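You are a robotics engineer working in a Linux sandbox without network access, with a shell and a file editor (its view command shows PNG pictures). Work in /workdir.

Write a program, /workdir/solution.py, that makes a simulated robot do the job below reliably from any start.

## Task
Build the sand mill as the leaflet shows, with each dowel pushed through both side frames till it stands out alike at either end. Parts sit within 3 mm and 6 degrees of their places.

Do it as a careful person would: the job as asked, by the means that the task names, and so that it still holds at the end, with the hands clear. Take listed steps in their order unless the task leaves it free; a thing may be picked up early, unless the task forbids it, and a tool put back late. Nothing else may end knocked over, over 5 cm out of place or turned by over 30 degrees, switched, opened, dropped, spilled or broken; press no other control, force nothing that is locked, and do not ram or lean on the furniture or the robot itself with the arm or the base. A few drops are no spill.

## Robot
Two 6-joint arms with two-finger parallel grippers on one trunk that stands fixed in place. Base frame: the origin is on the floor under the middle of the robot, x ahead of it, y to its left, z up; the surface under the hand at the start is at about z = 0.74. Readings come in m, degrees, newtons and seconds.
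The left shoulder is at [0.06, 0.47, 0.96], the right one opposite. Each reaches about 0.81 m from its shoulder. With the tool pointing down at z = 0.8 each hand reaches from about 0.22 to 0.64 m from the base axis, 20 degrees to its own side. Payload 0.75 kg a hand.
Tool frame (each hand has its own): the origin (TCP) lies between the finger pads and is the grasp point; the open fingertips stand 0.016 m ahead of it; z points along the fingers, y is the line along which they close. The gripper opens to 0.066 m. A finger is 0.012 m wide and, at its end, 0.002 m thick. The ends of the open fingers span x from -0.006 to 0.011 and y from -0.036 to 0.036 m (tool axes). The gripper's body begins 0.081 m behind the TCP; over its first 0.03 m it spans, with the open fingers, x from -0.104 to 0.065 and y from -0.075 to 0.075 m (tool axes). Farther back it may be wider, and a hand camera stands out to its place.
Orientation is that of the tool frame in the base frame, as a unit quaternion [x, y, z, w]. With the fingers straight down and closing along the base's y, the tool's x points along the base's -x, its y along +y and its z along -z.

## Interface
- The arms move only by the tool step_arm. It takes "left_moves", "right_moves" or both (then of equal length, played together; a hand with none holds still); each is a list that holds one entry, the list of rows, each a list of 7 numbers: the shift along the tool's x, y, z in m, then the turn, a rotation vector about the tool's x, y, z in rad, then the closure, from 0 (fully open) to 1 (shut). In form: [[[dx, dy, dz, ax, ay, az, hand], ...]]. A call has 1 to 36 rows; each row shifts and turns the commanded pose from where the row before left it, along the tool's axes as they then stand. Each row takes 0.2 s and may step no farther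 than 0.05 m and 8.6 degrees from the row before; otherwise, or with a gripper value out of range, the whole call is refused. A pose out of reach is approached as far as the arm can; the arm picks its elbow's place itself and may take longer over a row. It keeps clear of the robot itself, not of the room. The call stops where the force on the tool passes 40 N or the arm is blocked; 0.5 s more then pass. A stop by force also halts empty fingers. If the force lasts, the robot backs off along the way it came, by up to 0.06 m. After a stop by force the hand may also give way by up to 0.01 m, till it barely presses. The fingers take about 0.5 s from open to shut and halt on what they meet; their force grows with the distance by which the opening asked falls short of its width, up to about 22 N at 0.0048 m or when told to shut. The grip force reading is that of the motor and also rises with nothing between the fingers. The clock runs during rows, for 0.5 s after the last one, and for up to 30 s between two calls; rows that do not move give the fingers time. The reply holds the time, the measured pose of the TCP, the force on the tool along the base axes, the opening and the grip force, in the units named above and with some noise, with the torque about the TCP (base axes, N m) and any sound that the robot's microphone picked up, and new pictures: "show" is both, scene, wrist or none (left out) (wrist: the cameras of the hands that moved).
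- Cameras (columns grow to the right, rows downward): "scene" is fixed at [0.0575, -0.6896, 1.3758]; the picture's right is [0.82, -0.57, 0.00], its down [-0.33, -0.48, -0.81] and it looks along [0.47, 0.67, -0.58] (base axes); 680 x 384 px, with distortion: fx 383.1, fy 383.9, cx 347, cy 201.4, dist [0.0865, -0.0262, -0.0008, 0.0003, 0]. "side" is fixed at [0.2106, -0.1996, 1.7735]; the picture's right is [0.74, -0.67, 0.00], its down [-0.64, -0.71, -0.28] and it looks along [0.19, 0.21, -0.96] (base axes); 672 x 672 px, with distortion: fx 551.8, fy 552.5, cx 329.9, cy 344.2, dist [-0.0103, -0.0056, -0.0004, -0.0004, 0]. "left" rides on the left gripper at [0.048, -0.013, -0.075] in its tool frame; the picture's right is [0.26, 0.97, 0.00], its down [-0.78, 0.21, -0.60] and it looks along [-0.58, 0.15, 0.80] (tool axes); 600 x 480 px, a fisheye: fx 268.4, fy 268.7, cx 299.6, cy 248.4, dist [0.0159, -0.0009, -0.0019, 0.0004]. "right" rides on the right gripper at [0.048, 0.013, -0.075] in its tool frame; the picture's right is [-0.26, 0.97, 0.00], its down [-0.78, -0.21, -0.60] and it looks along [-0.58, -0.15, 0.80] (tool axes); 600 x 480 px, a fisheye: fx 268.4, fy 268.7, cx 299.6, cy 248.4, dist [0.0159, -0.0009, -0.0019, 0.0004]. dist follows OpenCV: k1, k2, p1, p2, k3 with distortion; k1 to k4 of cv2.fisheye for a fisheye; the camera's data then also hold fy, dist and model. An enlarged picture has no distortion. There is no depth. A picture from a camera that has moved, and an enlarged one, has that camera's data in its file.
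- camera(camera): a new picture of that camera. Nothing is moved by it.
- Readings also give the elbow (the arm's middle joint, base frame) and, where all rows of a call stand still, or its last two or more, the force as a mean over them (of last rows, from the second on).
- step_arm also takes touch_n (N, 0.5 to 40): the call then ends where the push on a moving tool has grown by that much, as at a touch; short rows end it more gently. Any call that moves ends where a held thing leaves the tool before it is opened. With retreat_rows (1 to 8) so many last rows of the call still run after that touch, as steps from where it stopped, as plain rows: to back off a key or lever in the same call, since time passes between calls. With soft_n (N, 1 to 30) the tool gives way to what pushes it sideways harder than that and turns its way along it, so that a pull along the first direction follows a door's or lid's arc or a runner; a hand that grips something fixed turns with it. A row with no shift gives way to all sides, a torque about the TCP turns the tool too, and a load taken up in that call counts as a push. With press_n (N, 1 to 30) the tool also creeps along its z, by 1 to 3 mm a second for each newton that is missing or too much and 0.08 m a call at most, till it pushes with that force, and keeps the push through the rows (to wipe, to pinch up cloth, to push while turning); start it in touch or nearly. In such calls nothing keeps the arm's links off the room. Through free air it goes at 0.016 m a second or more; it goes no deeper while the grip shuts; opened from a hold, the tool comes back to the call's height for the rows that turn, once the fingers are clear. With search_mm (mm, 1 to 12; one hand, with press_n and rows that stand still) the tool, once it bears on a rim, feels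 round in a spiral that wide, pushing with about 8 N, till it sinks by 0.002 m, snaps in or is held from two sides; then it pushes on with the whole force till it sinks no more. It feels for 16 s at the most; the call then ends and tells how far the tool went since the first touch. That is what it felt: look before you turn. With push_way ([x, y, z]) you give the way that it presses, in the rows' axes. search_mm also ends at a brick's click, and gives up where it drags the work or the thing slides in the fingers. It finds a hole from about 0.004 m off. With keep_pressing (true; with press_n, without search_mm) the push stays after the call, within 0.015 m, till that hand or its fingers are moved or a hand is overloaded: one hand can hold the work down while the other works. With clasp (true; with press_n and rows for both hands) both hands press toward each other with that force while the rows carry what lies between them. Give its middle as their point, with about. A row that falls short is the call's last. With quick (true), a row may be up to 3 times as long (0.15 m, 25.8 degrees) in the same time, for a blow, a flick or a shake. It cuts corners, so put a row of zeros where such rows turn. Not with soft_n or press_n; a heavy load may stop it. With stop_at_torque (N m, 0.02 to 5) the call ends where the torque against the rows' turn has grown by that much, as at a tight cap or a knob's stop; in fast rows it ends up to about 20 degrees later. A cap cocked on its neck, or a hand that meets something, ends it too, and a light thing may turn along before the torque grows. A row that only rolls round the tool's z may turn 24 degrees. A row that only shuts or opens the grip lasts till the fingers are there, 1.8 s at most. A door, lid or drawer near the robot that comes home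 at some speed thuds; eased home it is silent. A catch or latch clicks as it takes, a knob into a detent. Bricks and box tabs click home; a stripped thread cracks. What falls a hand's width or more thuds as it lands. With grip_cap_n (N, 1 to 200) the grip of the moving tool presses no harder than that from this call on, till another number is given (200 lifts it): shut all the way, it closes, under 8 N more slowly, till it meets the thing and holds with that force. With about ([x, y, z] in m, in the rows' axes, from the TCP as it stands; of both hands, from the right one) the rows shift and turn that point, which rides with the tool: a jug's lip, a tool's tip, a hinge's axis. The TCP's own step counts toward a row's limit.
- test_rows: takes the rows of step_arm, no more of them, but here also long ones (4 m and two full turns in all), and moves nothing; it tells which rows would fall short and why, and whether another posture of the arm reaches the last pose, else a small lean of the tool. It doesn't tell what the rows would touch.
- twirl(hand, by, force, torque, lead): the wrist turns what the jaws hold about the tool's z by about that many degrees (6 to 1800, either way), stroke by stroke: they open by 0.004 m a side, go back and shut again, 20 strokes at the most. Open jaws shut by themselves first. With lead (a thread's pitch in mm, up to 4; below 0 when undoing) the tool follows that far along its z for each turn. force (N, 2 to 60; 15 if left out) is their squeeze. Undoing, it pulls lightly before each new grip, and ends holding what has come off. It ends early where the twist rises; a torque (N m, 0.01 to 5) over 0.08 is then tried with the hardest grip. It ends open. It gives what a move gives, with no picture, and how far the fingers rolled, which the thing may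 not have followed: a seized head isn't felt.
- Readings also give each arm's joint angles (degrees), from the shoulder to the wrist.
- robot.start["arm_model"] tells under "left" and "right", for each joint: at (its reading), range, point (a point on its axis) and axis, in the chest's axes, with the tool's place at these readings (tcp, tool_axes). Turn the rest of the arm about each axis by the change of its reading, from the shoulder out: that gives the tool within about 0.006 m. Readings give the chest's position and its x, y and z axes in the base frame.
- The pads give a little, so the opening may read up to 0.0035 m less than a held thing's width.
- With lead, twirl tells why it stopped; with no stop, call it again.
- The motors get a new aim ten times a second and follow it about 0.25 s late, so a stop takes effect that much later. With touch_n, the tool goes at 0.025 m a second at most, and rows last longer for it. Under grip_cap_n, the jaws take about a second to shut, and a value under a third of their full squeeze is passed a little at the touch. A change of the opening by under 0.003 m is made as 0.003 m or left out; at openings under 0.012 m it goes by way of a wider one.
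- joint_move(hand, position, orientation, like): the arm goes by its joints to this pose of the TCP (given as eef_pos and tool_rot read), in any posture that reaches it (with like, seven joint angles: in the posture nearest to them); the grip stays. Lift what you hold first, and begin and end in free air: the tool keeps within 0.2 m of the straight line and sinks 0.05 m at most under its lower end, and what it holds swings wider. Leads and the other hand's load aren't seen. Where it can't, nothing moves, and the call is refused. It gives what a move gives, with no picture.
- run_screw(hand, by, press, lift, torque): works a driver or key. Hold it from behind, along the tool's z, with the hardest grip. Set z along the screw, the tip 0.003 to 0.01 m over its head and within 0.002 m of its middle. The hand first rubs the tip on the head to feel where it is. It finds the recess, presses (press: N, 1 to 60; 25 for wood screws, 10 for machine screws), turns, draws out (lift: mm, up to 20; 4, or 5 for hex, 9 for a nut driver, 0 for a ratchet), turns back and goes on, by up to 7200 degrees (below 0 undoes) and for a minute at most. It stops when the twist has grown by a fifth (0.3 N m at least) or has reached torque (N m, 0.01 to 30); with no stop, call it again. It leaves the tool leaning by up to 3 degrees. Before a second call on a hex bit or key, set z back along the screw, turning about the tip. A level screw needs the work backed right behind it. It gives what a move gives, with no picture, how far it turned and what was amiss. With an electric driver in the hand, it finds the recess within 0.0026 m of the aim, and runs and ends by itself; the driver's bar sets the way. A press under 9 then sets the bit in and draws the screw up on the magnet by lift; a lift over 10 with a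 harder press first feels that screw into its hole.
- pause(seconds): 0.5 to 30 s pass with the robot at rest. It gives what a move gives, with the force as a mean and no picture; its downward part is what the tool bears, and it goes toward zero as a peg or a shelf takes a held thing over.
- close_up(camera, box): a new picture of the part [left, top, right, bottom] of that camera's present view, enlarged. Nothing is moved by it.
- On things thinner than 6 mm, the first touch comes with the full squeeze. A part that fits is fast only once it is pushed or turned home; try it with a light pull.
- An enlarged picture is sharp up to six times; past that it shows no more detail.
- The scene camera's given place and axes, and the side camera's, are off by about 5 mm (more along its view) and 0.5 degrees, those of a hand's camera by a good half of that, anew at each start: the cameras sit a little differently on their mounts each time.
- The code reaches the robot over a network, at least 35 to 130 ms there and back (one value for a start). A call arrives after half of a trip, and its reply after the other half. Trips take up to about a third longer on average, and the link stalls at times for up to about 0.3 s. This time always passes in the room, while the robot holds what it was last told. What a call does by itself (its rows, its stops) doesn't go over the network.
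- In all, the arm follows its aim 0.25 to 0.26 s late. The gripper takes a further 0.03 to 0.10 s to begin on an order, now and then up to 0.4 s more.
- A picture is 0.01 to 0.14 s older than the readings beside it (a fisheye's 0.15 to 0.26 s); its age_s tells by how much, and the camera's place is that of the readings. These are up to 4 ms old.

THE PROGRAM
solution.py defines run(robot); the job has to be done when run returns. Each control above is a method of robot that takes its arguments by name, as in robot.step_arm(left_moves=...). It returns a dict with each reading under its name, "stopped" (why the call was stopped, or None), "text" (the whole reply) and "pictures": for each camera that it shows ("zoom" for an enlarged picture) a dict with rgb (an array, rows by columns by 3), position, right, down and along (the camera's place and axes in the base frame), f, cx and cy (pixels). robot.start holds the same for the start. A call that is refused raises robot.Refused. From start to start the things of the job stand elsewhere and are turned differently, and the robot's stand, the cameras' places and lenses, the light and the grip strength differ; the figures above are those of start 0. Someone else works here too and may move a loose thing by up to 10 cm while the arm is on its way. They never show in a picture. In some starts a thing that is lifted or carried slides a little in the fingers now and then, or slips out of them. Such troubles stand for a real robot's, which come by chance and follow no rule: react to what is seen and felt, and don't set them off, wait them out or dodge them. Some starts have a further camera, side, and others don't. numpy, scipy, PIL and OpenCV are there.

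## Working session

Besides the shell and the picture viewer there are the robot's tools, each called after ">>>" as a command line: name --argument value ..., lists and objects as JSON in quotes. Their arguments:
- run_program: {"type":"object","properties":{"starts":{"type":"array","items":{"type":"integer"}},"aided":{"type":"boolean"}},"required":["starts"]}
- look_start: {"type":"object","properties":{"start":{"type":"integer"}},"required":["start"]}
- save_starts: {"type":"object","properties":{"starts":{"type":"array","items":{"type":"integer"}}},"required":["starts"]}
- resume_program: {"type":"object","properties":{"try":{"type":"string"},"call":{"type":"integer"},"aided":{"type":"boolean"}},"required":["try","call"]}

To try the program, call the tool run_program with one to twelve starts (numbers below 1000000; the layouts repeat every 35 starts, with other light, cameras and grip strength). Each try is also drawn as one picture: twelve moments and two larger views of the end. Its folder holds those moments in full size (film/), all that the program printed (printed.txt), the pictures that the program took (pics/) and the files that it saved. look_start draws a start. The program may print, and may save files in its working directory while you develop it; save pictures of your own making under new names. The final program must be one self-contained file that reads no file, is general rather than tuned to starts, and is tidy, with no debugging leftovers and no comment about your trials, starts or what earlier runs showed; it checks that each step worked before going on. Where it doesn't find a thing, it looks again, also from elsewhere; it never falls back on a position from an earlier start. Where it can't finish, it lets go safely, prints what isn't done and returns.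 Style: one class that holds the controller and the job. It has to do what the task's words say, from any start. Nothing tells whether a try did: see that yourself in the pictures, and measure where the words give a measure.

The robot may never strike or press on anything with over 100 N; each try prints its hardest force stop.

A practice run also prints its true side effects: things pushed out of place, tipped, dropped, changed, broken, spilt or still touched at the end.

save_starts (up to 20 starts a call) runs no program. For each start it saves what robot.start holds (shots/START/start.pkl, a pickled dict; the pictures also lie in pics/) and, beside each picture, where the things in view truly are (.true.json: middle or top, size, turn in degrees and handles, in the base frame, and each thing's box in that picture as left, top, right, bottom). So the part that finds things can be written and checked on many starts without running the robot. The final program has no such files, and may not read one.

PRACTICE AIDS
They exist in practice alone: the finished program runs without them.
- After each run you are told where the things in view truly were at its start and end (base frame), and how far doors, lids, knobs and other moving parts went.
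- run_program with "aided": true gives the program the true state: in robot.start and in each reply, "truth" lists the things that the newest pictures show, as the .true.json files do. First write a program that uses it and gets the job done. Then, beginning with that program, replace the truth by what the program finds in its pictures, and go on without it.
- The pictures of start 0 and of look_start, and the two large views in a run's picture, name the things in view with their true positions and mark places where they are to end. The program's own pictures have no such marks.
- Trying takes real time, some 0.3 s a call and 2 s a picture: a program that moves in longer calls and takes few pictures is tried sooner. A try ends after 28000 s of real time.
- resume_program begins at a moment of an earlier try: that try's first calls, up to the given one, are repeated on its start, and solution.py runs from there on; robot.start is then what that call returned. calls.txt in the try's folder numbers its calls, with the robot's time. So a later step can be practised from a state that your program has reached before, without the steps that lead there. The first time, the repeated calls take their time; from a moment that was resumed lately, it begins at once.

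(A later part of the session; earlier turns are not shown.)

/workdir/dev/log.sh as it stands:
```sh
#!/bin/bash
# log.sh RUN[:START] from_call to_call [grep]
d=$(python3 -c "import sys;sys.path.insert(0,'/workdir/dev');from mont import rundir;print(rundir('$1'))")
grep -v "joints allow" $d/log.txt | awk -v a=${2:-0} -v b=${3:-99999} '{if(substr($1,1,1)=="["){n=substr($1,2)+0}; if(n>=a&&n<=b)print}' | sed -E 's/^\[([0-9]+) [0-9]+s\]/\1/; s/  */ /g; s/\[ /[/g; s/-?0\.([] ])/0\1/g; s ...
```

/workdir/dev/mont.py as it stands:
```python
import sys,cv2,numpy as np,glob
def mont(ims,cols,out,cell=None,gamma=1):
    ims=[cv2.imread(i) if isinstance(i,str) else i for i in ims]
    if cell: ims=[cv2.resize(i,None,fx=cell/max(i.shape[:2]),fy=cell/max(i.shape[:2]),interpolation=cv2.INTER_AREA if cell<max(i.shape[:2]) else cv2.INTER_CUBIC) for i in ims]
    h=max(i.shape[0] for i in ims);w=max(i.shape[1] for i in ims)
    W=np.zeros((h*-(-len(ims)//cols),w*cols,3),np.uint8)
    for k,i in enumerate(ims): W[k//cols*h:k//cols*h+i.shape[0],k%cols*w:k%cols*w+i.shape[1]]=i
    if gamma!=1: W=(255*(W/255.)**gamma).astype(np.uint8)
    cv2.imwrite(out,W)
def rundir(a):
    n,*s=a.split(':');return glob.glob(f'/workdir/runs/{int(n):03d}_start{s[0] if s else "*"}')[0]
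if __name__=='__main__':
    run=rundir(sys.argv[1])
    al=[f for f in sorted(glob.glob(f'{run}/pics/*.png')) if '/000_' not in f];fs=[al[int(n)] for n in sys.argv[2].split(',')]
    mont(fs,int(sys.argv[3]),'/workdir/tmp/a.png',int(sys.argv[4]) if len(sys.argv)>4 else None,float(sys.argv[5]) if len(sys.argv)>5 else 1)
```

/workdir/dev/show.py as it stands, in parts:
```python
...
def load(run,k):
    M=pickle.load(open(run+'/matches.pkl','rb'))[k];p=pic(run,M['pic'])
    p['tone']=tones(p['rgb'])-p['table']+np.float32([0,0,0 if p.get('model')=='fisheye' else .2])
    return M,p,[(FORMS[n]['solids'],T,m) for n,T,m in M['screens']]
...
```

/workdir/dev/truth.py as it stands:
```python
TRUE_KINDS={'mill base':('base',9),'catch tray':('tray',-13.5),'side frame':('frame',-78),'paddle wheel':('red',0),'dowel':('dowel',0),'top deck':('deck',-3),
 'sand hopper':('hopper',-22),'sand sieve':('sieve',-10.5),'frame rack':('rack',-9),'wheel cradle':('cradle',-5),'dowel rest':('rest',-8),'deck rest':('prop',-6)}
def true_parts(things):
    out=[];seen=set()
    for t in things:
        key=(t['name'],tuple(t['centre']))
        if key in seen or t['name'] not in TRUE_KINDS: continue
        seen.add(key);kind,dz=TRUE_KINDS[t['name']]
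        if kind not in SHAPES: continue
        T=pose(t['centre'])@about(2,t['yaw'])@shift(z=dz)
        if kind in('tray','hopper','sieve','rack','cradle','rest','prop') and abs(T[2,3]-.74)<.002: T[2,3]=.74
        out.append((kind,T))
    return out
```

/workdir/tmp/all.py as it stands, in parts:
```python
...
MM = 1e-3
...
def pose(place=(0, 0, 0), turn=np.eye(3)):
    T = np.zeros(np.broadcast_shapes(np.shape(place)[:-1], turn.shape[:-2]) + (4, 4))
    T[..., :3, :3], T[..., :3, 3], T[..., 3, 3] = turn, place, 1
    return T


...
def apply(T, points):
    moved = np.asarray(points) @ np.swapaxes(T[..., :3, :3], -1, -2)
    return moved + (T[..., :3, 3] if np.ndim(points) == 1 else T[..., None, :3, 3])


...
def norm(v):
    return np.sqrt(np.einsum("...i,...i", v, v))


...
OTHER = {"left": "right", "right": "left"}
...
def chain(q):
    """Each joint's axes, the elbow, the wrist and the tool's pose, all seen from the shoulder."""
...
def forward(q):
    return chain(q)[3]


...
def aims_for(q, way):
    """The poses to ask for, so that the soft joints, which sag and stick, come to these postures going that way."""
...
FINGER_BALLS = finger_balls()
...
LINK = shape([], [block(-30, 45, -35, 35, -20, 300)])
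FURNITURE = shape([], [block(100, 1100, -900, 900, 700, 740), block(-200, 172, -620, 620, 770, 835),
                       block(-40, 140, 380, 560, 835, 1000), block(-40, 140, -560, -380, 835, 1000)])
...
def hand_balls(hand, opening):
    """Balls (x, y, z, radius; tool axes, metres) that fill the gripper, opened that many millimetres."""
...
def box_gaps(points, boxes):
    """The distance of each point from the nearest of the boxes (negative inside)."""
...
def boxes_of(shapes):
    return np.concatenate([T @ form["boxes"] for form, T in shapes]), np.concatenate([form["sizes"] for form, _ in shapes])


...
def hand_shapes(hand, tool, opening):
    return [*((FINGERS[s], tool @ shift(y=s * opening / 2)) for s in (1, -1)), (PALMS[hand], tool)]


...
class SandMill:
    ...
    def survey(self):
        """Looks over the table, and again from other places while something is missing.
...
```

```bash
cd /workdir && cat src/c_vision2.py; sed -n 150,280p src/c_vision.py; cat dev/x_all.py dev/harness.py dev/build.py dev/sub.py; cat tmp/s9.py
```

```text
# ---------------------------------------------------------------- finding things

def lying(materials, *ways):
    """Poses on the table, each given as height, tilt about x, and how far either way its turn about z matters."""
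    return [(shift(z=height) @ about(0, tilt), turn, materials) for height, tilt, turn in ways]


# In the order in which they are searched for. The first of each thing's poses is the one that it is laid out in.
WOODS = [WOOD, BROWN, BEECH, END_GRAIN]
RESTING = {
    "base": lying([TEAL], (18, 0, 90)), "prop": lying([BLUE], (0, 0, 90)), "rack": lying(WOODS, (0, 0, 90)),
    "hopper": lying([ORANGE], (0, 0, 0), (44, 180, 0), (17, 70, 180)),
    "sieve": lying([GREEN], (0, 0, 0), (21, 180, 0), (27, 90, 180)),
    "yellow": lying([YELLOW], (28, 0, 90), (20, 90, 0)), "red": lying([RED], (28, 0, 90), (20, 90, 0)),
    "rest": lying(WOODS, (0, 0, 90)), "cradle": lying(WOODS, (0, 0, 90)),
    "leaflet": lying(list(range(1, len(COLOURS))), (10, 0, 30)),
    "tray": lying([WHITE], (0, 0, 90), (27, 180, 90), (19, 90, 180)),
    "deck": lying([BLUE], (12, 0, 180), (0, 0, 180)) + lying(WOODS, (6, 180, 180)),
    "frame": lying(WOODS, (18, 0, 180), (3, 90, 180), (3, -90, 180)),
    "dowel": lying(WOODS, (15, 0, 90), (5, 0, 90))}
# Holders are known by what they hold: its kind and the poses that it may have there.
LOADS = {"rack": [("frame", shift(0, y, 18) @ about(2, [0, 180])) for y in (-27, 27)],
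         "rest": [("dowel", shift([x], 0, 15)) for x in (-66, -22, 22, 66)],
         "prop": [("deck", shift([0], 0, 12) @ about(2, [0, 180]))]}
# What a thing's colours leave open.
VARIANTS = {"leaflet": shift(y=[-90, -60, -30, 0, 30, 60, 90]), **dict.fromkeys(WHEELS, about(1, [0, 15, 30]))}
NAMES = {"frame": ["frame 1", "frame 2"], "dowel": ["dowel 1", "dowel 2", "dowel 3", "dowel 4"]}
GROUND = np.stack(np.meshgrid(np.arange(0.1, 1.0, 0.008), np.arange(-0.8, 0.8, 0.008), TABLE_TOP, indexing="ij"), -1)[:, :, 0]
# The left hand's views of the table: x and y of the point looked at, the tool's tilt and its distance.
OVERVIEWS = ((345, 60, 5, 315), (640, 80, 36, 440), (640, 380, 36, 440), (345, 420, 5, 315))


def support(found):
    """How much a fit speaks for the part being there."""
    return np.sqrt(found["count"]) * (found["share"] - 0.5) if found else 0.0


def look_up(picture, image, points, otherwise):
    """The image's values at points that are given in the camera's axes."""
    seen = in_view(picture, points)
    column, row = np.moveaxis(project(picture, points) * seen[..., None] + 0.5, -1, 0).astype(int)
    return np.where(seen, image[row, column], otherwise)


def suits(picture, materials):
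    """An image of how well each pixel suits these materials, and no other better."""
    if "alike" not in picture:
        picture["alike"] = np.array([likeness(picture["tone"], material) for material in range(len(COLOURS))])
        picture["odds"] = picture["alike"] / COLOURS[:, 4:].prod(1)[:, None, None] ** 0.7
    lead = picture["odds"][materials].max(0) / picture["odds"].max(0)
    return np.minimum(2 * picture["alike"][materials].max(0), 1) * lead


def bare_table(picture, camera):
    """The cells of the ground that a picture shows to be one piece of bare table."""
    bare = np.uint8(look_up(picture, suits(picture, [TABLE]), apply(inv(camera), GROUND), 0) > 0.6)
    labels = cv2.connectedComponents(cv2.morphologyEx(bare, cv2.MORPH_OPEN, np.ones((3, 3), np.uint8)))[1]
    sizes = np.bincount(labels.ravel(), minlength=2)[1:]
    return np.isin(labels, 1 + np.flatnonzero(sizes > sizes.max() / 4))


def within(hull, points, margin=0.0):
    return (points[..., :2] @ hull[:, :2].T + hull[:, 2] < -margin).all(-1)


def coarse(picture, test):
    """An image of the pixels whose rays (camera's axes) pass a test, and of their neighbours."""
    rows, columns = picture["rgb"].shape[:2]
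    grid = np.stack(np.meshgrid(np.arange(2, columns, 4), np.arange(2, rows, 4)), -1)
    mask = test(rays(picture, grid).reshape(-1, 3)).reshape(grid.shape[:2])
    return cv2.resize(cv2.dilate(np.uint8(mask), np.ones((2, 2), np.uint8)), (columns, rows)) > 0


def covered(picture, bodies):
    return coarse(picture, lambda ways: hidden(2 * ways, bodies))


def at_height(eyes, ways, height):
    """Where rays come down to that height over the table."""
    return eyes + ways * ((TABLE_TOP + height - eyes[..., 2]) / np.minimum(ways[:, 2], -0.01))[:, None]


def off_table(picture, hull):
    eye = picture["eye"]
    return coarse(picture, lambda ways: ~within(hull, at_height(eye[:3, 3], ways @ eye[:3, :3].T, 0)))


def probes(shapes, dice):
    """Points inside these shapes, and points on the table around them."""
    bodies = [apply(T, body["corners"]) for form, T in shapes for body in form["solids"]]
    areas = np.array([ConvexHull(corners).area for corners in bodies])
    inside = np.array([dice.dirichlet(np.full(len(bodies[k]), 3 / len(bodies[k]))) @ bodies[k]
                       for k in dice.choice(len(bodies), 120, p=areas / areas.sum())])
    corners = np.vstack(bodies)
    rim = corners[ConvexHull(corners[:, :2]).vertices] * [1, 1, 0]
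    rim = np.vstack([rim, rim[:1]])
    lengths = np.r_[0, np.cumsum(norm(np.diff(rim, axis=0)))]
    rim = resample(rim, lengths, np.linspace(0, lengths[-1], 40, endpoint=False))
    around = rim + 0.009 * unit(np.cross(np.roll(rim, -1, 0) - np.roll(rim, 1, 0), Z))
    return inside, dice.permutation(around)


def sightings(views, shapes, turn, hull, boxes, dice):
    """Poses on the table, with their merit: the shapes cover their colour, with table all around, and lie in no box."""
    inside, around = map(np.float32, probes(shapes, dice))

    def poses(tries):
        return pose(tries * [1, 1, 0] + TABLE_TOP * Z, spin(2, tries[..., 2]))

    def merit(tries, step):
        total, seen, world = 0, 0.5, np.float32(poses(tries))
        for view in views:
            T = np.float32(inv(view["eye"])) @ world
            colour = look_up(view, view["colour"], apply(T, inside[::step]), 0)
            total += colour.mean(-1) + look_up(view, view["table"], apply(T, around[::step]), 0).mean(-1)
            seen += (colour != 0).mean(-1)
        return total / seen - (box_gaps(apply(world, inside[::2 * step]), boxes) < 0).mean(-1)

    ways = [rays(view, np.argwhere(view["colour"] > 0.2)[:, ::-1]) @ view["eye"][:3, :3].T for view in views]
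    eyes = np.repeat([view["eye"][:3, 3] for view in views], list(map(len, ways)), 0)
    some = dice.integers(max(len(eyes), 1), size=50000 * bool(len(eyes)))
    eyes, ways, points = eyes[some], np.vstack(ways)[some], inside[dice.integers(len(inside), size=len(some))]
    turns = dice.uniform(-turn, turn, len(some)) * DEG
    tries = np.c_[(at_height(eyes, ways, points[:, 2]) - (spin(2, turns) @ points[..., None])[..., 0])[:, :2], turns]
    tries = tries[within(hull, tries)][:4000]
    if not len(tries):
        return []
    radius = norm(around - around.mean(0)).mean()

    def distinct(tries, merits, apart, count):
        kept = []
        for k in np.argsort(-merits):
            if len(kept) < count and all(norm((tries[k] - tries[kept]) * [1, 1, radius]) > apart * radius):
                kept.append(k)
        return kept

    best = tries[distinct(tries, merit(tries, 4), 0.7, 12)]
    for scatter in (0.25, 0.15, 0.08, 0.04, 0.02):
        tries = best[:, None] + dice.normal(0, scatter, (len(best), 50, 3)) * [radius, radius, turn > 0]
        tries[:, 0] = best
        merits = merit(tries, 1)
        best = np.take_along_axis(tries, np.argsort(-merits)[:, :4, None], 1).mean(1)
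    merits = merits.max(1)
    say('   merits',np.round(np.sort(merits)[::-1],2))
    return [(merits[k], poses(best[k])) for k in distinct(best, merits, 0.3, 8) if merits[k] > max(0.08, merits.max() / 2)]
    edges, faces, points, width = edges[keep], faces[keep], points[keep], width[keep]
    index, first = np.arange(len(keep)), width.argmax(1)
    pixel = project(picture, points)
    rate = np.stack([project(picture, points + 1e-5 * axis) - pixel for axis in T[:3, :3].T], -1) / 1e-5
    along = unit(np.einsum("ijk,ik->ij", rate, edges[:, 3:6]))
    normal = np.c_[along[:, 1], -along[:, 0]]
    push = np.einsum("ij,ijk->ik", normal, rate)
    away = -np.sign(np.einsum("ij,ij->i", push, inward[keep, first]))[:, None]
    push, other = push * away, width[index, 1 - first]
    return {"point": edges[:, :3], "pixel": pixel, "normal": normal * away,
            "rate": np.c_[push, np.cross(edges[:, :3], push)],
            "inner": faces[index, first, 4].astype(int),
            "outer": np.where(other > 3, faces[index, 1 - first, 4], -1).astype(int),
            "weight": np.where((other > 0.5) & (other < 2.5), 0.4, 1.0)}


def edge_scores(picture, seen, reach):
    """Across each edge sample, pixel by pixel: how much it looks like that edge, and the exact offset."""
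    normal = seen["normal"]
    steps = np.arange(-reach - 3, reach + 4)[None, :, None]
    line = seen["pixel"][:, None] + steps * normal[:, None]
    tone = sum(cv2.remap(picture["tone"], (line + k * (normal[:, ::-1] * [1, -1])[:, None]).astype(np.float32),
                         None, cv2.INTER_LINEAR, borderMode=cv2.BORDER_REPLICATE) for k in (-1.5, 0, 1.5)) / 3
    level = np.exp(tone @ np.float32([[0.7, -0.3, -0.3], [-0.2, -0.2, 0.8], [1, 1, 1]]))
    change = np.linalg.norm(level[:, 2:] - level[:, :-2], axis=2)
    before, here, after = change[:, 1:-3], change[:, 2:-2], change[:, 3:-1]
    peak = (here >= before) & (here > after)
    offset = np.arange(-reach, reach + 1) + peak * (after - before) / np.maximum(2 * (2 * here - before - after), 1e-6)
    row, at = np.nonzero(peak & (here > 0.02))
    inner = likeness((tone[row, at + 1] + tone[row, at]) / 2, seen["inner"][row])
    outside = (tone[row, at + 5] + tone[row, at + 6]) / 2
    outer = np.where(seen["outer"][row] >= 0, likeness(outside, seen["outer"][row]), 0.6)
    contrast = (here[row, at] / np.linalg.norm(level[row, at + 3], axis=1)) ** 2
    score = np.zeros(here.shape, np.float32)
    score[row, at] = contrast / (contrast + 0.06 ** 2) * np.minimum(2 * inner, 1) * np.minimum(0.15 + 1.7 * outer, 1)
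    return score, offset


def soften(score, width):
    """Lets each peak reach sideways, falling off over about that many pixels."""
    soft = score.copy()
    for k in range(1, min(int(2 * width) + 1, score.shape[1])):
        fall = np.float32(np.exp(-0.5 * (k / width) ** 2))
        np.maximum(soft[:, k:], score[:, :-k] * fall, out=soft[:, k:])
        np.maximum(soft[:, :-k], score[:, k:] * fall, out=soft[:, :-k])
    return soft


def best_step(seen, score, root, dice):
    """The small motion, drawn from the spread root @ root.T, that lays most samples on edges."""
    reach = score.shape[1] // 2
    rate = (seen["rate"] @ root).astype(np.float32)
    rows = np.arange(len(rate)) * score.shape[1]
    leverage = np.einsum("ij,ji->i", rate, np.linalg.solve(rate.T @ rate + 30 * np.eye(6), rate.T))
    weight = np.minimum(1 + leverage / leverage.mean(), 8)
    mean, scatter = np.zeros(6), 1.3 * np.eye(6)
    for count in (900, 400, 300, 300):
        tries = mean + dice.standard_normal((count, 6)) @ scatter.T
        tries[0] = mean
        width = np.clip(0.2 * np.linalg.norm(rate @ scatter, axis=1).mean(), 1.0, 6.0)
        at = np.clip(np.rint(tries.astype(np.float32) @ rate.T) + reach, 0, 2 * reach).astype(np.int32)
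        merit = soften(score, width).ravel()[at + rows] @ (weight / weight.sum()) - 0.002 * (tries ** 2).sum(1)
        elite = tries[np.argsort(-merit)[:16]]
        mean = elite[0]
        scatter = np.linalg.cholesky(0.5 * np.cov(elite.T) + 0.04 * scatter @ scatter.T)
    return root @ mean


def fit(picture, form, T, doubt, bodies=(), seed=0, rounds=3):
    """Lays a part onto a picture, from a guess T (camera's axes) with covariance doubt (part's axes).

    Gives the pose, its squared distance from the guess in deviations, the share of edge samples that were found
    (of all, and of those that fix the worst-found direction), their number and middle, and what they alone say
    about a small motion from that pose (information matrix and vector).
    Blur may shift all edges outward or inward alike; that shift is fitted too."""
    dice = np.random.default_rng(seed)
    guess, prior = T, np.linalg.inv(doubt)
    root = np.linalg.cholesky(doubt)
    for turn in range(rounds):
        seen = marks(picture, form, T, bodies, 250 if turn < rounds - 1 else 600)
        if seen is None:
            return None
        sway = np.linalg.norm(seen["rate"] @ root, axis=1)
        reach = int(np.clip(3 * np.percentile(sway, 80) + 3, 5, 110))
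        score, offset = edge_scores(picture, seen, reach)
        step = best_step(seen, score, root, dice) if reach > 6 else np.zeros(6)
        rate, index, drift, bias = seen["rate"], np.arange(len(score)), log(inv(guess) @ T), 0.0
        for width in (2.5, 1.8, 1.3, 1.0, 0.8, 0.7):
            miss = offset - bias - (rate @ step)[:, None]
            pull = score * np.exp(-0.5 * np.minimum((miss / width) ** 2, 50))
            at = pull.argmax(1)
            weight = pull[index, at] * seen["weight"]
            weight = weight / (0.5 ** 2 * max(1, weight.sum() / 40))
            common = weight / (weight.sum() + 1 / 0.3 ** 2)
            weighted = (rate - common @ rate).T * weight
            matrix, vector = weighted @ rate, weighted @ offset[index, at]
            step = np.linalg.solve(matrix + prior, vector - prior @ drift)
            bias = common @ (offset[index, at] - rate @ step)
        T = T @ exp(step)
        root = np.linalg.cholesky(np.linalg.inv(prior + matrix * 0.003 * 20 ** turn))
    found = score[index, at] * (np.abs(offset[index, at] - bias - rate @ step) < 1.2)
    drift = log(inv(guess) @ T)
    hoped, got = ((rate.T * w * seen["weight"]) @ rate + np.linalg.inv(spread(0.7, 1.5)) for w in (1, found))
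    return {"pose": T, "surprise": drift @ prior @ drift, "share": np.average(found, weights=seen["weight"]),
            "weakest": np.linalg.eigvals(np.linalg.solve(hoped, got)).real.min(), "count": len(found),
            "middle": seen["point"].mean(0), "matrix": matrix, "vector": vector - matrix @ step, "jolted": False}


def refit(picture, form, T, doubt, jolt, bodies):
    """Like fit; where the result is poor, it looks farther afield and takes what is clearly better."""
    def merit(found):
        return found["share"] + 0.5 * found["weakest"] - min(found["surprise"], 60) / 150

    near = fit(picture, form, T, doubt, bodies)
    if near is None or (near["share"] > 0.6 and near["weakest"] > 0.35 and near["surprise"] < 25):
        return near
    far = max(filter(None, (fit(picture, form, T, doubt + jolt, bodies, seed) for seed in range(3))), key=merit, default=near)
    margin = 0.06 + 1.2 / np.sqrt(min(near["count"], far["count"])) * (near["surprise"] < 25)
    return dict(far, jolted=True) if far["share"] > 0.5 and merit(far) > merit(near) + margin else near


def table_tone(picture, tone, camera):
    """The commonest colour among the pixels that look onto the table, the dark gripper aside."""
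    grid = np.stack(np.meshgrid(np.linspace(0.27, 0.65, 60), np.linspace(-0.5, 0.5, 120), TABLE_TOP), -1).reshape(-1, 3)
    points = apply(inv(camera), grid)
    column, row = project(picture, points[in_view(picture, points)]).T.astype(int)
    samples = tone[row, column]
    samples = samples[samples[:, 2] > np.percentile(samples[:, 2], 90) - 0.6]
    some = samples[::max(1, len(samples) // 200)]
    close = norm((samples - some[:, None]) / [0.04, 0.04, 0.15]) < 1
    return samples[close[close.sum(1).argmax()]].mean(0)
exec(open('/workdir/dev/harness.py').read())
def dump():
    for n,v in(('matches',MATCHES),('pics',PICS),('servo',SERVO)): pickle.dump(v,open(n+'.pkl','wb'))
def checkpoint(name):
    f=getattr(SandMill,name)
    def g(self,*a,**k):
        try: return f(self,*a,**k)
        finally: save(self,f'{SPY.n}_{name}');dump()
    setattr(SandMill,name,g)
for _n in('survey','place_base','seat','axle','pin','recover'): checkpoint(_n)
def run(robot):
    m,tag=begin(robot)
    try:
        done=m.build();m.finish()
        print('DONE' if done else 'NOT DONE',list(m.fitted),'t',SPY.t,'calls',SPY.n,'cpu',time.process_time())
    except Exception as e:
        print('FAILED',repr(e));say(traceback.format_exc())
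    dump()
import pickle, os, sys, time, json, traceback
sys.path[:0]=['/workdir','/workdir/dev']
exec(open('/workdir/dev/truth.py').read())
np.set_printoptions(precision=2,suppress=True,linewidth=200)
def mmdeg(T): return np.round(log(T)/np.r_[[MM]*3,[DEG]*3],1)
class Spy:
    def __init__(s,r): s.r=r;s.start=r.start;s.Refused=r.Refused;s.n=0;s.pic=0;s.t=0;s.truth=[]
    known=[];over=False
    def dog(s,truth):
        for x in truth:
            same=[y for y in s.known if y['name']==x['name']];d=[np.abs(np.subtract(x['centre'],y['centre'])).max() for y in same]
            if x['name'] in('leaflet',) or x['centre'][2]>0.95 or (d and min(d)<0.0025): continue
            if WATCH and d and min(d)<0.02: s.known.remove(same[int(np.argmin(d))]);say('  MOVED',x['name'],same[int(np.argmin(d))]['centre'],'->',x['centre'],x.get('tilt'))
            s.known.append(x)
    def __getattr__(s,k):
        f=getattr(s.r,k)
        def g(**a):
            if s.t>LIMIT and not s.over: s.over=True;raise Failure('dev time limit')
            s.n+=1;out=f(**a);s.t=out.get('t',s.t)
            if out.get('pictures'): s.pic+=1;s.truth=out.get('truth',[])
            if k=='step_arm' and WATCH: s.dog(s.r.camera(camera='scene').get('truth') or [])
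            else: s.dog(out.get('truth') or [])
            if k in('step_arm','joint_move'):
                extra=[l for l in out['text'].split('\n') if not l.startswith(('t:','left_','right_','chest','truth','left joints','right joints')) and l.strip()]
                if extra or out['stopped']: say('  TEXT',out['stopped'],' | '.join(extra)[:300])
            return out
        return g
LIMIT=3200
WATCH=os.path.exists('/workdir/tmp/watch')
LOG=open('log.txt','w');SPY=None;MATCHES=[]
def say(*a):
    print(f'[{SPY.n} {SPY.t:.0f}s]',*a,file=LOG,flush=True)
def wrap(name,after=None):
    f=getattr(SandMill,name)
    def g(self,*a,**k):
        say(name,*[x for x in a if isinstance(x,(str,int,np.integer,list))and len(str(x))<60]);t=time.process_time()
        out=f(self,*a,**k)
        if after: after(self,out,*a,**k)
        return out
    setattr(SandMill,name,g)
def state(self,out,hand,*a,**k):
    say('   ->',hand,'tcp',self.place(hand)[:3,3]/MM,'open %.1f'%self.opening[hand],'F',self.reply[hand+'_ft_force'],'grip',self.reply[hand+'_finger_force'])
for _n in('go','watch','pick','check_hold','let_go','hand_over','fetch','line_up','push_home','nudge','brace','settle','examine','move','seat','axle','pin','put_aside','survey','find','review','recover','withdraw','clear_site','place_base','finish','resume','pull_out','take_up','check_seat','lay_down','empty_hands','step_aside'): wrap(_n)
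for _n in('grip','press'): wrap(_n,state)
_trim=SandMill.trim
def trim(self,hand,T,*a,**k):
    d=mmdeg(inv(T)@self.place(hand));_trim(self,hand,T,*a,**k);say('  trim',hand,d,'->',mmdeg(inv(T)@self.place(hand)))
SandMill.trim=trim
_match=SandMill.match
def match(self,picture,name):
    cam=picture['hand']+' camera';guess=inv(self.place(cam))@self.place(name);doubt=self.doubt(name,cam)+MODEL_ERROR
    screens=self.screens(picture['hand'],self.place(cam),but=[name])
    jolt=self.jolt(name);out=_match(self,picture,name);f=self.last_fit
    MATCHES.append(dict(pic=picture['number'],name=name,kind=self.kind[name],guess=guess,doubt=doubt,jolt=jolt,out=out,pose=f and f['pose'],
        screens=[(next(k for k,v in FORMS.items() if v['solids'] is s),T,m) for s,T,m in screens]))
    say(f"  m{len(MATCHES)-1} p{picture['number']} {picture['hand'][0]}{'' if picture.get('model')=='fisheye' else 'z'} {name}: {out}",*([f"{'WIDE' if f.get('jolted') else ''} sh {f['share']:.2f}/{f['weakest']:.2f} n {f['count']} sur {f.get('surprise',0):.0f}",mmdeg(inv(guess)@f['pose'])] if f else []))
    return out
SandMill.match=match
PICS={}
_develop=SandMill.develop
def develop(self,hand,picture):
    out=_develop(self,hand,picture);out['number']=SPY.pic
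    PICS[SPY.pic]={k:v for k,v in picture.items() if k!='rgb'}|{'table':self.table_tone[hand],'hand':hand,'eye':self.place(hand+' camera')}
    return out
SandMill.develop=develop
FORMS=dict(SHAPES,f1=FINGERS[1],f2=FINGERS[-1],pl=PALMS['left'],pr=PALMS['right'],link=LINK)
SERVO=[]
_send=SandMill.send
def send(self,aims,**k):
    before=dict(self.q);_send(self,aims,**k)
    for h,p in aims.items(): SERVO.append(dict(n=SPY.n,hand=h,q0=before[h],q1=self.q[h],aims=backward(p),load=self.held(h),by=[f.name for f in traceback.extract_stack() if f.name in('trim','line','go','press','set_opening','send','play')][0]))
SandMill.send=send
def save(m,tag):
    pickle.dump(({k:v for k,v in m.__dict__.items() if k not in('robot','last_fit','fitted','lens','reply')}|{'fitted':list(m.fitted)},SPY.n,tag),open(f'state_{tag}.pkl','wb'));say('SAVED',tag)
def start_number(): return int(os.getcwd().split('start')[-1].split('_')[0])
def begin(robot):
    global SPY
    SPY=Spy(robot);SPY.dog(robot.start.get('truth') or [])
    if robot.start['t']>0:
        d,SPY.n,tag=pickle.load(open(open('/workdir/tmp/resume.txt').read().strip(),'rb'))
        m=SandMill.__new__(SandMill);m.__dict__.update(d);m.robot=SPY;m.take(robot.start)
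        return m,tag
    return SandMill(SPY),None
def steps(m,tag,todo):
    names=[n for n,_ in todo]
    try:
        for n,f in todo[names.index(tag)+1 if tag else 0:]:
            f();save(m,n)
    except Exception as e:
        print('FAILED',repr(e));say(traceback.format_exc())
    pickle.dump(MATCHES,open('matches.pkl','wb'));pickle.dump(SERVO,open('servo.pkl','wb'))
def truth_init(m):
    import tools_layout
    d=os.getcwd();os.chdir('/workdir');P=true_parts(tools_layout.things(int(d.split('start')[-1].split('_')[0])%35));os.chdir(d);n={}
    for kind,T in P:
        n[kind]=n.get(kind,0)+1
        m.add(kind+(f' {n[kind]}' if kind in('frame','dowel','red') else ''),None,T,spread((1,1,.3),(.3,.3,1)),kind)

def status(m):
    B=inv(m.place('base'));out=[]
    for n,k in m.kind.items():
        if m.carried_by(m.parent[n],'base'):
            T=B@m.place(n);out.append(f"{n} {np.round(T[:3,3]/MM,1)}"+(f" lean {-np.degrees(T[1,2]):.1f}" if k=='frame' else ''))
    say('STATUS',*out)
    if 'truth' not in m.robot.start: return
    t=m.robot.camera(camera='scene').get('truth') or [];b=[x for x in t if x['name']=='mill base']
    if b:
        Bt=inv(pose(b[0]['centre'])@about(2,b[0]['yaw'])@shift(z=9))
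        say('TRUTH',*[f"{x['name'][-5:]} {np.round(apply(Bt,x['centre'])/MM)}"+(f" t{x['tilt']}" if 'frame' in x['name'] else '') for x in t if x is not b[0] and 'tray' not in x['name'] and np.abs(apply(Bt,x['centre'])[:2]).max()<.08])
"""build.py [extra dev file]: concatenates src/*.py (and an experiment that overrides run) into solution.py"""
import sys,glob
s=''.join(open(f).read() for f in sorted(glob.glob('/workdir/src/*.py')))
for f in sys.argv[1:]: s+='\n\n'+open(f).read()
open('/workdir/solution.py','w').write(s)
compile(s,'solution.py','exec');print(len(s.splitlines()),'lines')
def sub(f,*pairs):
    s=open(f).read()
    for a,b in zip(pairs[::2],pairs[1::2]):
        assert a in s,(f,a)
        s=s.replace(a,b)
    open(f,'w').write(s)
def cut(f,a,b,new):
    s=open(f).read();i=s.index(a);j=s.index(b,i) if b else len(s)
    open(f,'w').write(s[:i]+new+s[j:])
def say(*a): pass
exec(open('/workdir/dev/lib.py').read())
np.set_printoptions(precision=1,suppress=True,linewidth=200)
run,a,b=sys.argv[1],int(sys.argv[2]),int(sys.argv[3])
from mont import rundir
S=pickle.load(open(rundir(run)+'/servo.pkl','rb'))
for s in S:
    if a<=s['n']<=b and s['by']=='play':
        T0,T1=forward(s['q0']),forward(s['q1']);A=forward(s['aims'][-1]);free=aims_for(s['q1'],0)
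        print(s['n'],s['hand'][0],s['q1']/DEG,'moved',(T1-T0)[:3,3]/MM,'cmd-free',(A-free)[:3,3]/MM,'dq',(s['aims'][-1]-backward(free))/DEG)
```

```bash
cd /workdir && export OMP_NUM_THREADS=1 OPENBLAS_NUM_THREADS=1; W=150 dev/log.sh 054:77 440 530 'FED|ENTERED|centred|twist|short|creep|lined|advance|TEXT' | head -70; python3 tmp/s9.py 054:77 440 530
```

```text
457 lined up 1.22 ((1.42), (60.60))
458 advance 20.6 -> 20.5 aside 0.9 [0.1, 0.6, 1.9]
459 advance 17.0 -> 15.5 aside 1.2 [2.5, -4.8, -0.9]
460 advance 16.0 -> 15.9 aside 0.8 [0.7, -0.6, -1.2]
461 advance 12.9 -> 12.8 aside 1.0 [0.9, -0.5, 1.0]
462 advance 9.8 -> 9.3 aside 0.7 [-0.6, 0.8, -0.4]
463 advance 0.0 -> 0.3 aside 0.3 [0.2, 0.4, 0.4]
468 advance 11.5 -> 11.3 aside 1.2 [-0.6, 0.0, 0.6]
468 creep right [-0.23 -0.66 0.04]
469 advance 0.0 -> 0.5 aside 1.2 [0.0, 0.0, -0.2]
470 creep right [2.13 2.17 0.03]
474 centred 0.8 [0 -0.1 -0.1] [0.51 0.09 0.43]
479 lined up 1.04 ((1.23), (82.22))
480 advance 3.5 -> 5.5 aside 1.5 [-0.7, -1.6, 1.2]
481 advance 5.5 -> 6.1 aside 0.5 [2.2, 2.1, -1.3]
482 advance 3.1 -> 5.0 aside 1.6 [-1.0, -2.0, 2.0]
483 advance 5.0 -> 5.2 aside 1.2 [2.0, 0.4, -2.0]
484 advance 5.2 -> 5.2 aside 0.9 [1.8, 1.1, -1.9]
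485 advance 2.2 -> 3.0 aside 1.2 [-0.7, -1.6, 1.8]
486 advance 3.0 -> 4.1 aside 2.0 [-0.4, -1.1, -2.4]
487 advance 4.1 -> 3.6 aside 1.7 [1.6, 2.0, -2.5]
487 creep left [0.2 0.71 -0.05]
488 advance 3.6 -> 3.5 aside 0.8 [0.2, 0.3, -1.5]
489 advance 0.5 -> 1.1 aside 1.0 [-1.9, -1.7, 0.2]
489 twist 9 5.6
492 ENTERED 0.52 71.61 [0 0.2] [310.5 34.5 -0.2]
495 centred 0.7 [-0.1 0.1 -0.1] [0.38 -0.98 0.25]
495 twist 9 5.0
498 FED 0 left 47.9 [0.3 -67.2 0.1 0.3 0.2] [0.5 -1.9 1. ] [0 -0.1] [310.5 34.3 -0.2]
498 twist 9 5.0
501 FED 0 left 43.2 [0.4 -62.4 -0.2 0.7 0.4] [0.5 -1.6 1.2] [-0.2 -0.3] [310.5 34.2 -0.1]
501 twist 9 5.0
504 FED 0 left 38.7 [0.5 -57.9 0 0.6 0.6] [0.6 -1.8 1.4] [-0.1 -0.2] [310.5 34.3 -0.2]
504 twist 9 5.0
504 creep left [-0.06 -0.06 -0.77]
507 FED 0 left 36.0 [1.6 -55.1 0.5 1.5 1.4] [1.9 -1. 2.1] [0.2 0 ] [310.5 34.6 0 ]
507 twist 9 5.0
507 creep left [-1.52 1.41 -0.78]
510 FED 0 left 34.4 [2. -53.5 0.3 2.1 2.3] [2.5 -0.3 2.1] [0.4 0.1] [311.4 34.8 0.1]
510 twist 9 5.0
510 creep left [-1.47 1.27 -0.04]
513 FED 0 left 33.1 [1.8 -52.2 0.1 2.3 2.3] [2.4 0.3 2.2] [0.3 0 ] [312.6 35.1 0.2]
513 twist 9 5.0
513 creep left [-1.3 0.63 -0.11]
516 FED 1 left 31.7 [1.6 -52.1 -0.6 2.7 2.7] [0.9 -0.6 2.3] [-0.1 1.2] [314.7 35.7 0.4]
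516 twist 9 5.0
516 creep left [-0.97 0.58 -0.03]
519 FED 0 left 30.2 [1.7 -50.8 -0.3 2.3 2.8] [0.9 -0.5 2.2] [-0.3 1. ] [315.9 36. 0.5]
519 twist 9 5.0
519 creep left [-1.13 0.06 0.12]
522 FED 1 left 29.6 [2. -50.4 -0.8 2.7 3.7] [0.6 -0.2 2.1] [-0.1 1.5] [316.8 36.3 0.5]
522 twist 9 5.0
522 creep left [-0.68 0.94 0.1 ]
525 FED 0 left 28.6 [1.4 -49.5 -0.6 2.3 2.7] [0.4 0 2. ] [0.2 1.9] [317.9 36.2 0.7]
525 twist 9 5.0
525 creep left [-0.82 0.64 0.17]
528 FED 1 left 27.7 [1.5 -48.5 -0.9 2.4 3.4] [0 -0.1 2.1] [0.6 2.1] [318.7 36. 0.8]
528 twist 9 5.0
490 r [ 42.9  20.2 129.9 111.3  41.7  35.1] moved [ 1.9  5.7 -0.4] cmd-free [ 0.2 -0.3 -2.2] dq [-0.1  0.4 -0.1 -0.1  0.2  0.3]
496 r [ 43.7  20.  129.3 110.9  40.6  36.5] moved [-0.5  4.   0.3] cmd-free [ 0.8  0.9 -2.9] dq [-0.1  0.7 -0.4 -0.1  0.4  0.1]
499 r [ 44.2  20.6 128.6 111.5  40.5  36.3] moved [ 0.1  4.4 -0.7] cmd-free [ 0.7  0.5 -2.2] dq [-0.1  0.5 -0.4 -0.6  0.1  0.7]
502 r [ 44.6  21.  127.7 111.3  40.2  37. ] moved [0.5 4.7 0.1] cmd-free [ 0.5  0.2 -2.3] dq [-0.1  0.4 -0.2 -0.3 -0.   0.3]
505 r [ 45.1  21.4 127.1 111.9  39.5  36.7] moved [ 1.3  3.5 -1.1] cmd-free [-0.8  1.4 -1.2] dq [ 0.1  0.4 -0.5 -0.9  0.1  1.3]
508 r [ 45.2  21.7 126.5 111.2  39.3  37.7] moved [ 1.2  1.7 -0.7] cmd-free [-1.7  3.2 -0.6] dq [ 0.3  0.4 -0.6 -0.5  0.2  0.9]
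511 r [ 45.3  21.9 126.  110.7  39.   38.4] moved [ 1.   1.7 -0.2] cmd-free [-1.7  3.1 -0.4] dq [ 0.3  0.4 -0.5 -0.4  0.3  0.8]
514 r [ 45.2  22.2 125.4 109.9  38.8  39. ] moved [ 1.6  1.3 -0.7] cmd-free [-1.8  3.5  0.3] dq [ 0.3  0.4 -0.5 -0.3  0.5  0.9]
517 r [ 45.   22.5 124.6 108.6  39.   39.9] moved [2.1 1.3 0.4] cmd-free [-1.7  3.5 -0.2] dq [ 0.3  0.4 -0.5  0.1  0.4  0.8]
520 r [ 44.9  23.  124.  108.2  39.1  40.2] moved [ 1.2  1.8 -1.1] cmd-free [-1.4  3.   1. ] dq [ 0.3  0.2 -0.4 -0.3  0.3  1.1]
523 r [ 45.1  22.8 123.5 107.   38.6  41.8] moved [0.9 1.6 1.5] cmd-free [-1.   3.2 -0. ] dq [ 0.2  0.5 -0.5  0.1  0.6  0.6]
526 r [ 44.9  23.3 122.8 106.2  39.   42.3] moved [ 1.2  1.4 -1. ] cmd-free [-0.7  3.3  1.1] dq [ 0.3  0.2 -0.4  0.2  0.2  0.7]
529 r [ 45.   23.6 122.2 105.4  38.7  43. ] moved [ 1.4  1.8 -0.2] cmd-free [-1.2  2.9  1.2] dq [ 0.2  0.2 -0.3  0.5  0.5  0.5]
```

```bash
cd /workdir && export OMP_NUM_THREADS=1 OPENBLAS_NUM_THREADS=1; cat dev/lib.py; cat > tmp/s10.py <<'E'
def say(*a): pass
exec(open('/workdir/dev/lib.py').read())
np.set_printoptions(precision=1,suppress=True,linewidth=200)
from mont import rundir
import glob
for run in sys.argv[1:]:
    S=pickle.load(open(rundir(run)+'/servo.pkl','rb'))
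    st=pickle.load(open(sorted(glob.glob(rundir(run)+'/state_*survey.pkl'))[0],'rb'))[0]
    sh=st['shoulder'];q={};groups=[];last=-99
    for s in S:
        q[s['hand']]=s['q1']
        if s['by']=='play':
            h=s['hand'];o=OTHER[h]
            def shapes(o,op):
                turns,elbow=chain(q[o])[:2];stand=pose(sh[o])
                return hand_shapes(o,stand@forward(q[o]),op)+[(LINK,stand@pose(elbow,turns[2])),(LINK,stand@pose(turn=turns[1]))]
            balls=hand_balls(h,10);P=apply(pose(sh[h])@forward(q[h]),balls[:,:3])
            g=[(box_gaps(P,boxes_of([x]))-balls[:,3]) for x in shapes(o,40)[:3]]
            gt=(box_gaps(P,boxes_of([(FURNITURE,np.eye(4))]))-balls[:,3]).min()
            fing=len(FINGER_BALLS)*2
            A=forward(s['aims'][-1]);free=aims_for(s['q1'],0)
            row=[min(g[0][:fing].min(),g[1][:fing].min()),min(g[0][fing:].min(),g[1][fing:].min()),g[2][:fing].min(),g[2][fing:].min(),gt,norm((A-free)[:2,3])]
            if s['n']-last>25: groups.append([s['n'],h,[]])
            groups[-1][2].append(row);last=s['n']
    for n,h,rows in groups:
        r=np.array(rows)/MM
        print(run,n,h[0],len(r),'ff,pf,fp,pp,furn',r[:,:5].min(0),'off med %.1f max %.1f'%(np.median(r[:,5]),r[:,5].max()))
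E
python3 tmp/s10.py 054:69 054:70 054:71 054:72 054:74 054:75 054:77
```

```text
import sys,glob,pickle,time
sys.path.insert(0,'/workdir/dev');sys.path.insert(0,'/workdir')
open('/workdir/tmp/all.py','w').write(''.join(open(_f).read() for _f in sorted(glob.glob('/workdir/src/*.py'))))
exec(compile(open('/workdir/tmp/all.py').read(),'/workdir/tmp/all.py','exec'))
np.set_printoptions(precision=4,suppress=True,linewidth=200)
from mont import mont
def cam_T(p): return pose(p['position'],Rotation.from_matrix(np.array([p['right'],p['down'],p['along']]).T).as_matrix())
def mmdeg(T): return np.round(log(T)/np.r_[[MM]*3,[DEG]*3],2)
def draw(pic,items,scale=2,crop=True):
    im=cv2.resize(pic['rgb'][:,:,::-1],None,fx=scale,fy=scale,interpolation=cv2.INTER_CUBIC);al=[]
    for sh,T,hide in items:
        m=marks(pic,sh,T,hide,10000)
        if m is None: continue
        for u,n in zip(m['pixel'],m['normal']):
            c=(u+.5)*scale-.5;t=np.array([-n[1],n[0]])*2
            cv2.line(im,tuple(((c-t)*16).astype(int)),tuple(((c+t)*16).astype(int)),(255,0,255) if scale>2 else (0,255,0),1 if scale>2 else 2,cv2.LINE_AA,4);al.append(c)
    if crop and al:
        a=np.maximum(np.min(al,0)-30,0).astype(int);b=(np.max(al,0)+30).astype(int);im=im[a[1]:b[1],a[0]:b[0]]
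    return im
exec(open('/workdir/dev/truth.py').read())
from tools_layout import things as layout_things
class FakeRobot:
    def __init__(s,start): s.start=start
def set_q(m,q,opening):
    for h in HANDS:
        block=m.block[h];keep=np.exp(-np.abs(q[h]-m.q[h]).sum()/0.8)
        m.cover[block]*=keep;m.cover[:,block]*=keep
        m.loosen(h,(1-keep**2)*spread(.35,.1)+spread(.05,.015));m.local[h]=exp(keep*log(m.local[h]))
        m.local[h+' arm']=forward(q[h]+m.offsets[h]);m.q[h]=q[h];m.opening[h]=opening[h]
def fake(s):
    m=SandMill(FakeRobot(pickle.load(open(f'/workdir/shots/{s}/start.pkl','rb'))));n={}
    for kind,T in true_parts(layout_things(s)):
        n[kind]=n.get(kind,0)+1
        m.add(kind+(f' {n[kind]}' if kind in('frame','dowel','red') else ''),None,T,spread(.5,.5),kind)
    return m
def state(run,tag):
    from mont import rundir
    d=rundir(run);f=sorted(glob.glob(f'{d}/state_{tag}*.pkl'))[0];D=pickle.load(open(f,'rb'))[0]
    m=SandMill.__new__(SandMill);m.__dict__.update(D);m.fitted=dict.fromkeys(D['fitted'])
    st=pickle.load(open('/workdir/shots/0/start.pkl','rb'));m.lens={h:st['pictures'][h] for h in HANDS};return m
if 'say' not in dir():
    def say(*a): print(*a)
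054:69 383 r 18 ff,pf,fp,pp,furn [21.4 35.8 59.7 12.5 36.8] off med 1.5 max 2.2
054:69 558 r 24 ff,pf,fp,pp,furn [ 8.4 18.7 59.3  5.6 44. ] off med 1.7 max 3.3
054:69 787 r 27 ff,pf,fp,pp,furn [56.4 44.  68.4 40.9 44. ] off med 2.8 max 3.6
054:69 999 r 35 ff,pf,fp,pp,furn [47.7 44.  70.5 44.  44. ] off med 3.8 max 6.2
054:70 311 l 21 ff,pf,fp,pp,furn [49.6 44.  70.5 44.  25.3] off med 5.0 max 6.7
054:70 464 l 13 ff,pf,fp,pp,furn [22.2 43.7 56.9 23.  38. ] off med 1.9 max 3.6
054:70 627 l 20 ff,pf,fp,pp,furn [21.  44.  56.9 19.5 44. ] off med 1.8 max 2.5
054:70 814 l 16 ff,pf,fp,pp,furn [70.5 44.  70.5 44.  44. ] off med 1.9 max 2.8
054:70 932 l 16 ff,pf,fp,pp,furn [53.6 44.  62.2 44.  44. ] off med 1.8 max 2.1
054:71 406 r 21 ff,pf,fp,pp,furn [26.9 41.2 61.  14.4 34.9] off med 0.8 max 2.8
054:71 587 r 18 ff,pf,fp,pp,furn [23.2 40.7 56.3 14.8 44. ] off med 1.2 max 1.9
054:71 783 r 13 ff,pf,fp,pp,furn [51.4 44.  70.5 44.  44. ] off med 2.1 max 2.7
054:71 948 r 18 ff,pf,fp,pp,furn [43.1 24.9 70.5 44.  44. ] off med 2.2 max 3.0
054:72 349 r 18 ff,pf,fp,pp,furn [21.4 44.  54.  30.3 38.9] off med 0.9 max 1.2
054:72 516 r 23 ff,pf,fp,pp,furn [21.5 44.  55.3 34.2 44. ] off med 2.4 max 3.2
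054:72 735 r 27 ff,pf,fp,pp,furn [70.5 44.  70.5 44.  44. ] off med 2.6 max 3.7
054:72 887 r 18 ff,pf,fp,pp,furn [50.2 44.  57.8 37.4 44. ] off med 2.4 max 3.3
054:74 397 l 19 ff,pf,fp,pp,furn [12.6 44.  49.9 25.6 40.1] off med 1.5 max 2.3
054:74 575 l 18 ff,pf,fp,pp,furn [10.8 44.  49.1 35.6 44. ] off med 1.5 max 3.8
054:74 771 r 16 ff,pf,fp,pp,furn [70.5 44.  70.5 44.  44. ] off med 1.6 max 2.6
054:74 913 l 14 ff,pf,fp,pp,furn [48.5 44.  54.  40.4 44. ] off med 1.5 max 2.1
054:75 339 r 17 ff,pf,fp,pp,furn [23.8 40.5 56.8 13.3 36. ] off med 1.6 max 3.0
054:75 555 r 16 ff,pf,fp,pp,furn [16.4 32.5 62.3  9.3 44. ] off med 1.2 max 2.4
054:75 749 r 16 ff,pf,fp,pp,furn [42.3 17.2 70.5 37.4 44. ] off med 2.2 max 2.9
054:75 878 r 20 ff,pf,fp,pp,furn [67.3 44.  57.9 36.5 44. ] off med 2.3 max 2.9
054:77 294 r 18 ff,pf,fp,pp,furn [16.6 37.9 56.4 15.5 38.4] off med 1.1 max 1.7
054:77 490 r 53 ff,pf,fp,pp,furn [11.1 27.1 60.8  9.5 44. ] off med 3.1 max 3.9
054:77 761 r 9 ff,pf,fp,pp,furn [23.5 44.  61.4 25.8 44. ] off med 0.8 max 1.8
054:77 915 l 18 ff,pf,fp,pp,furn [62.3 44.  70.5 44.  44. ] off med 1.4 max 2.0
054:77 1094 r 17 ff,pf,fp,pp,furn [42.5 44.  70.5 43.5 44. ] off med 1.6 max 2.2
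```

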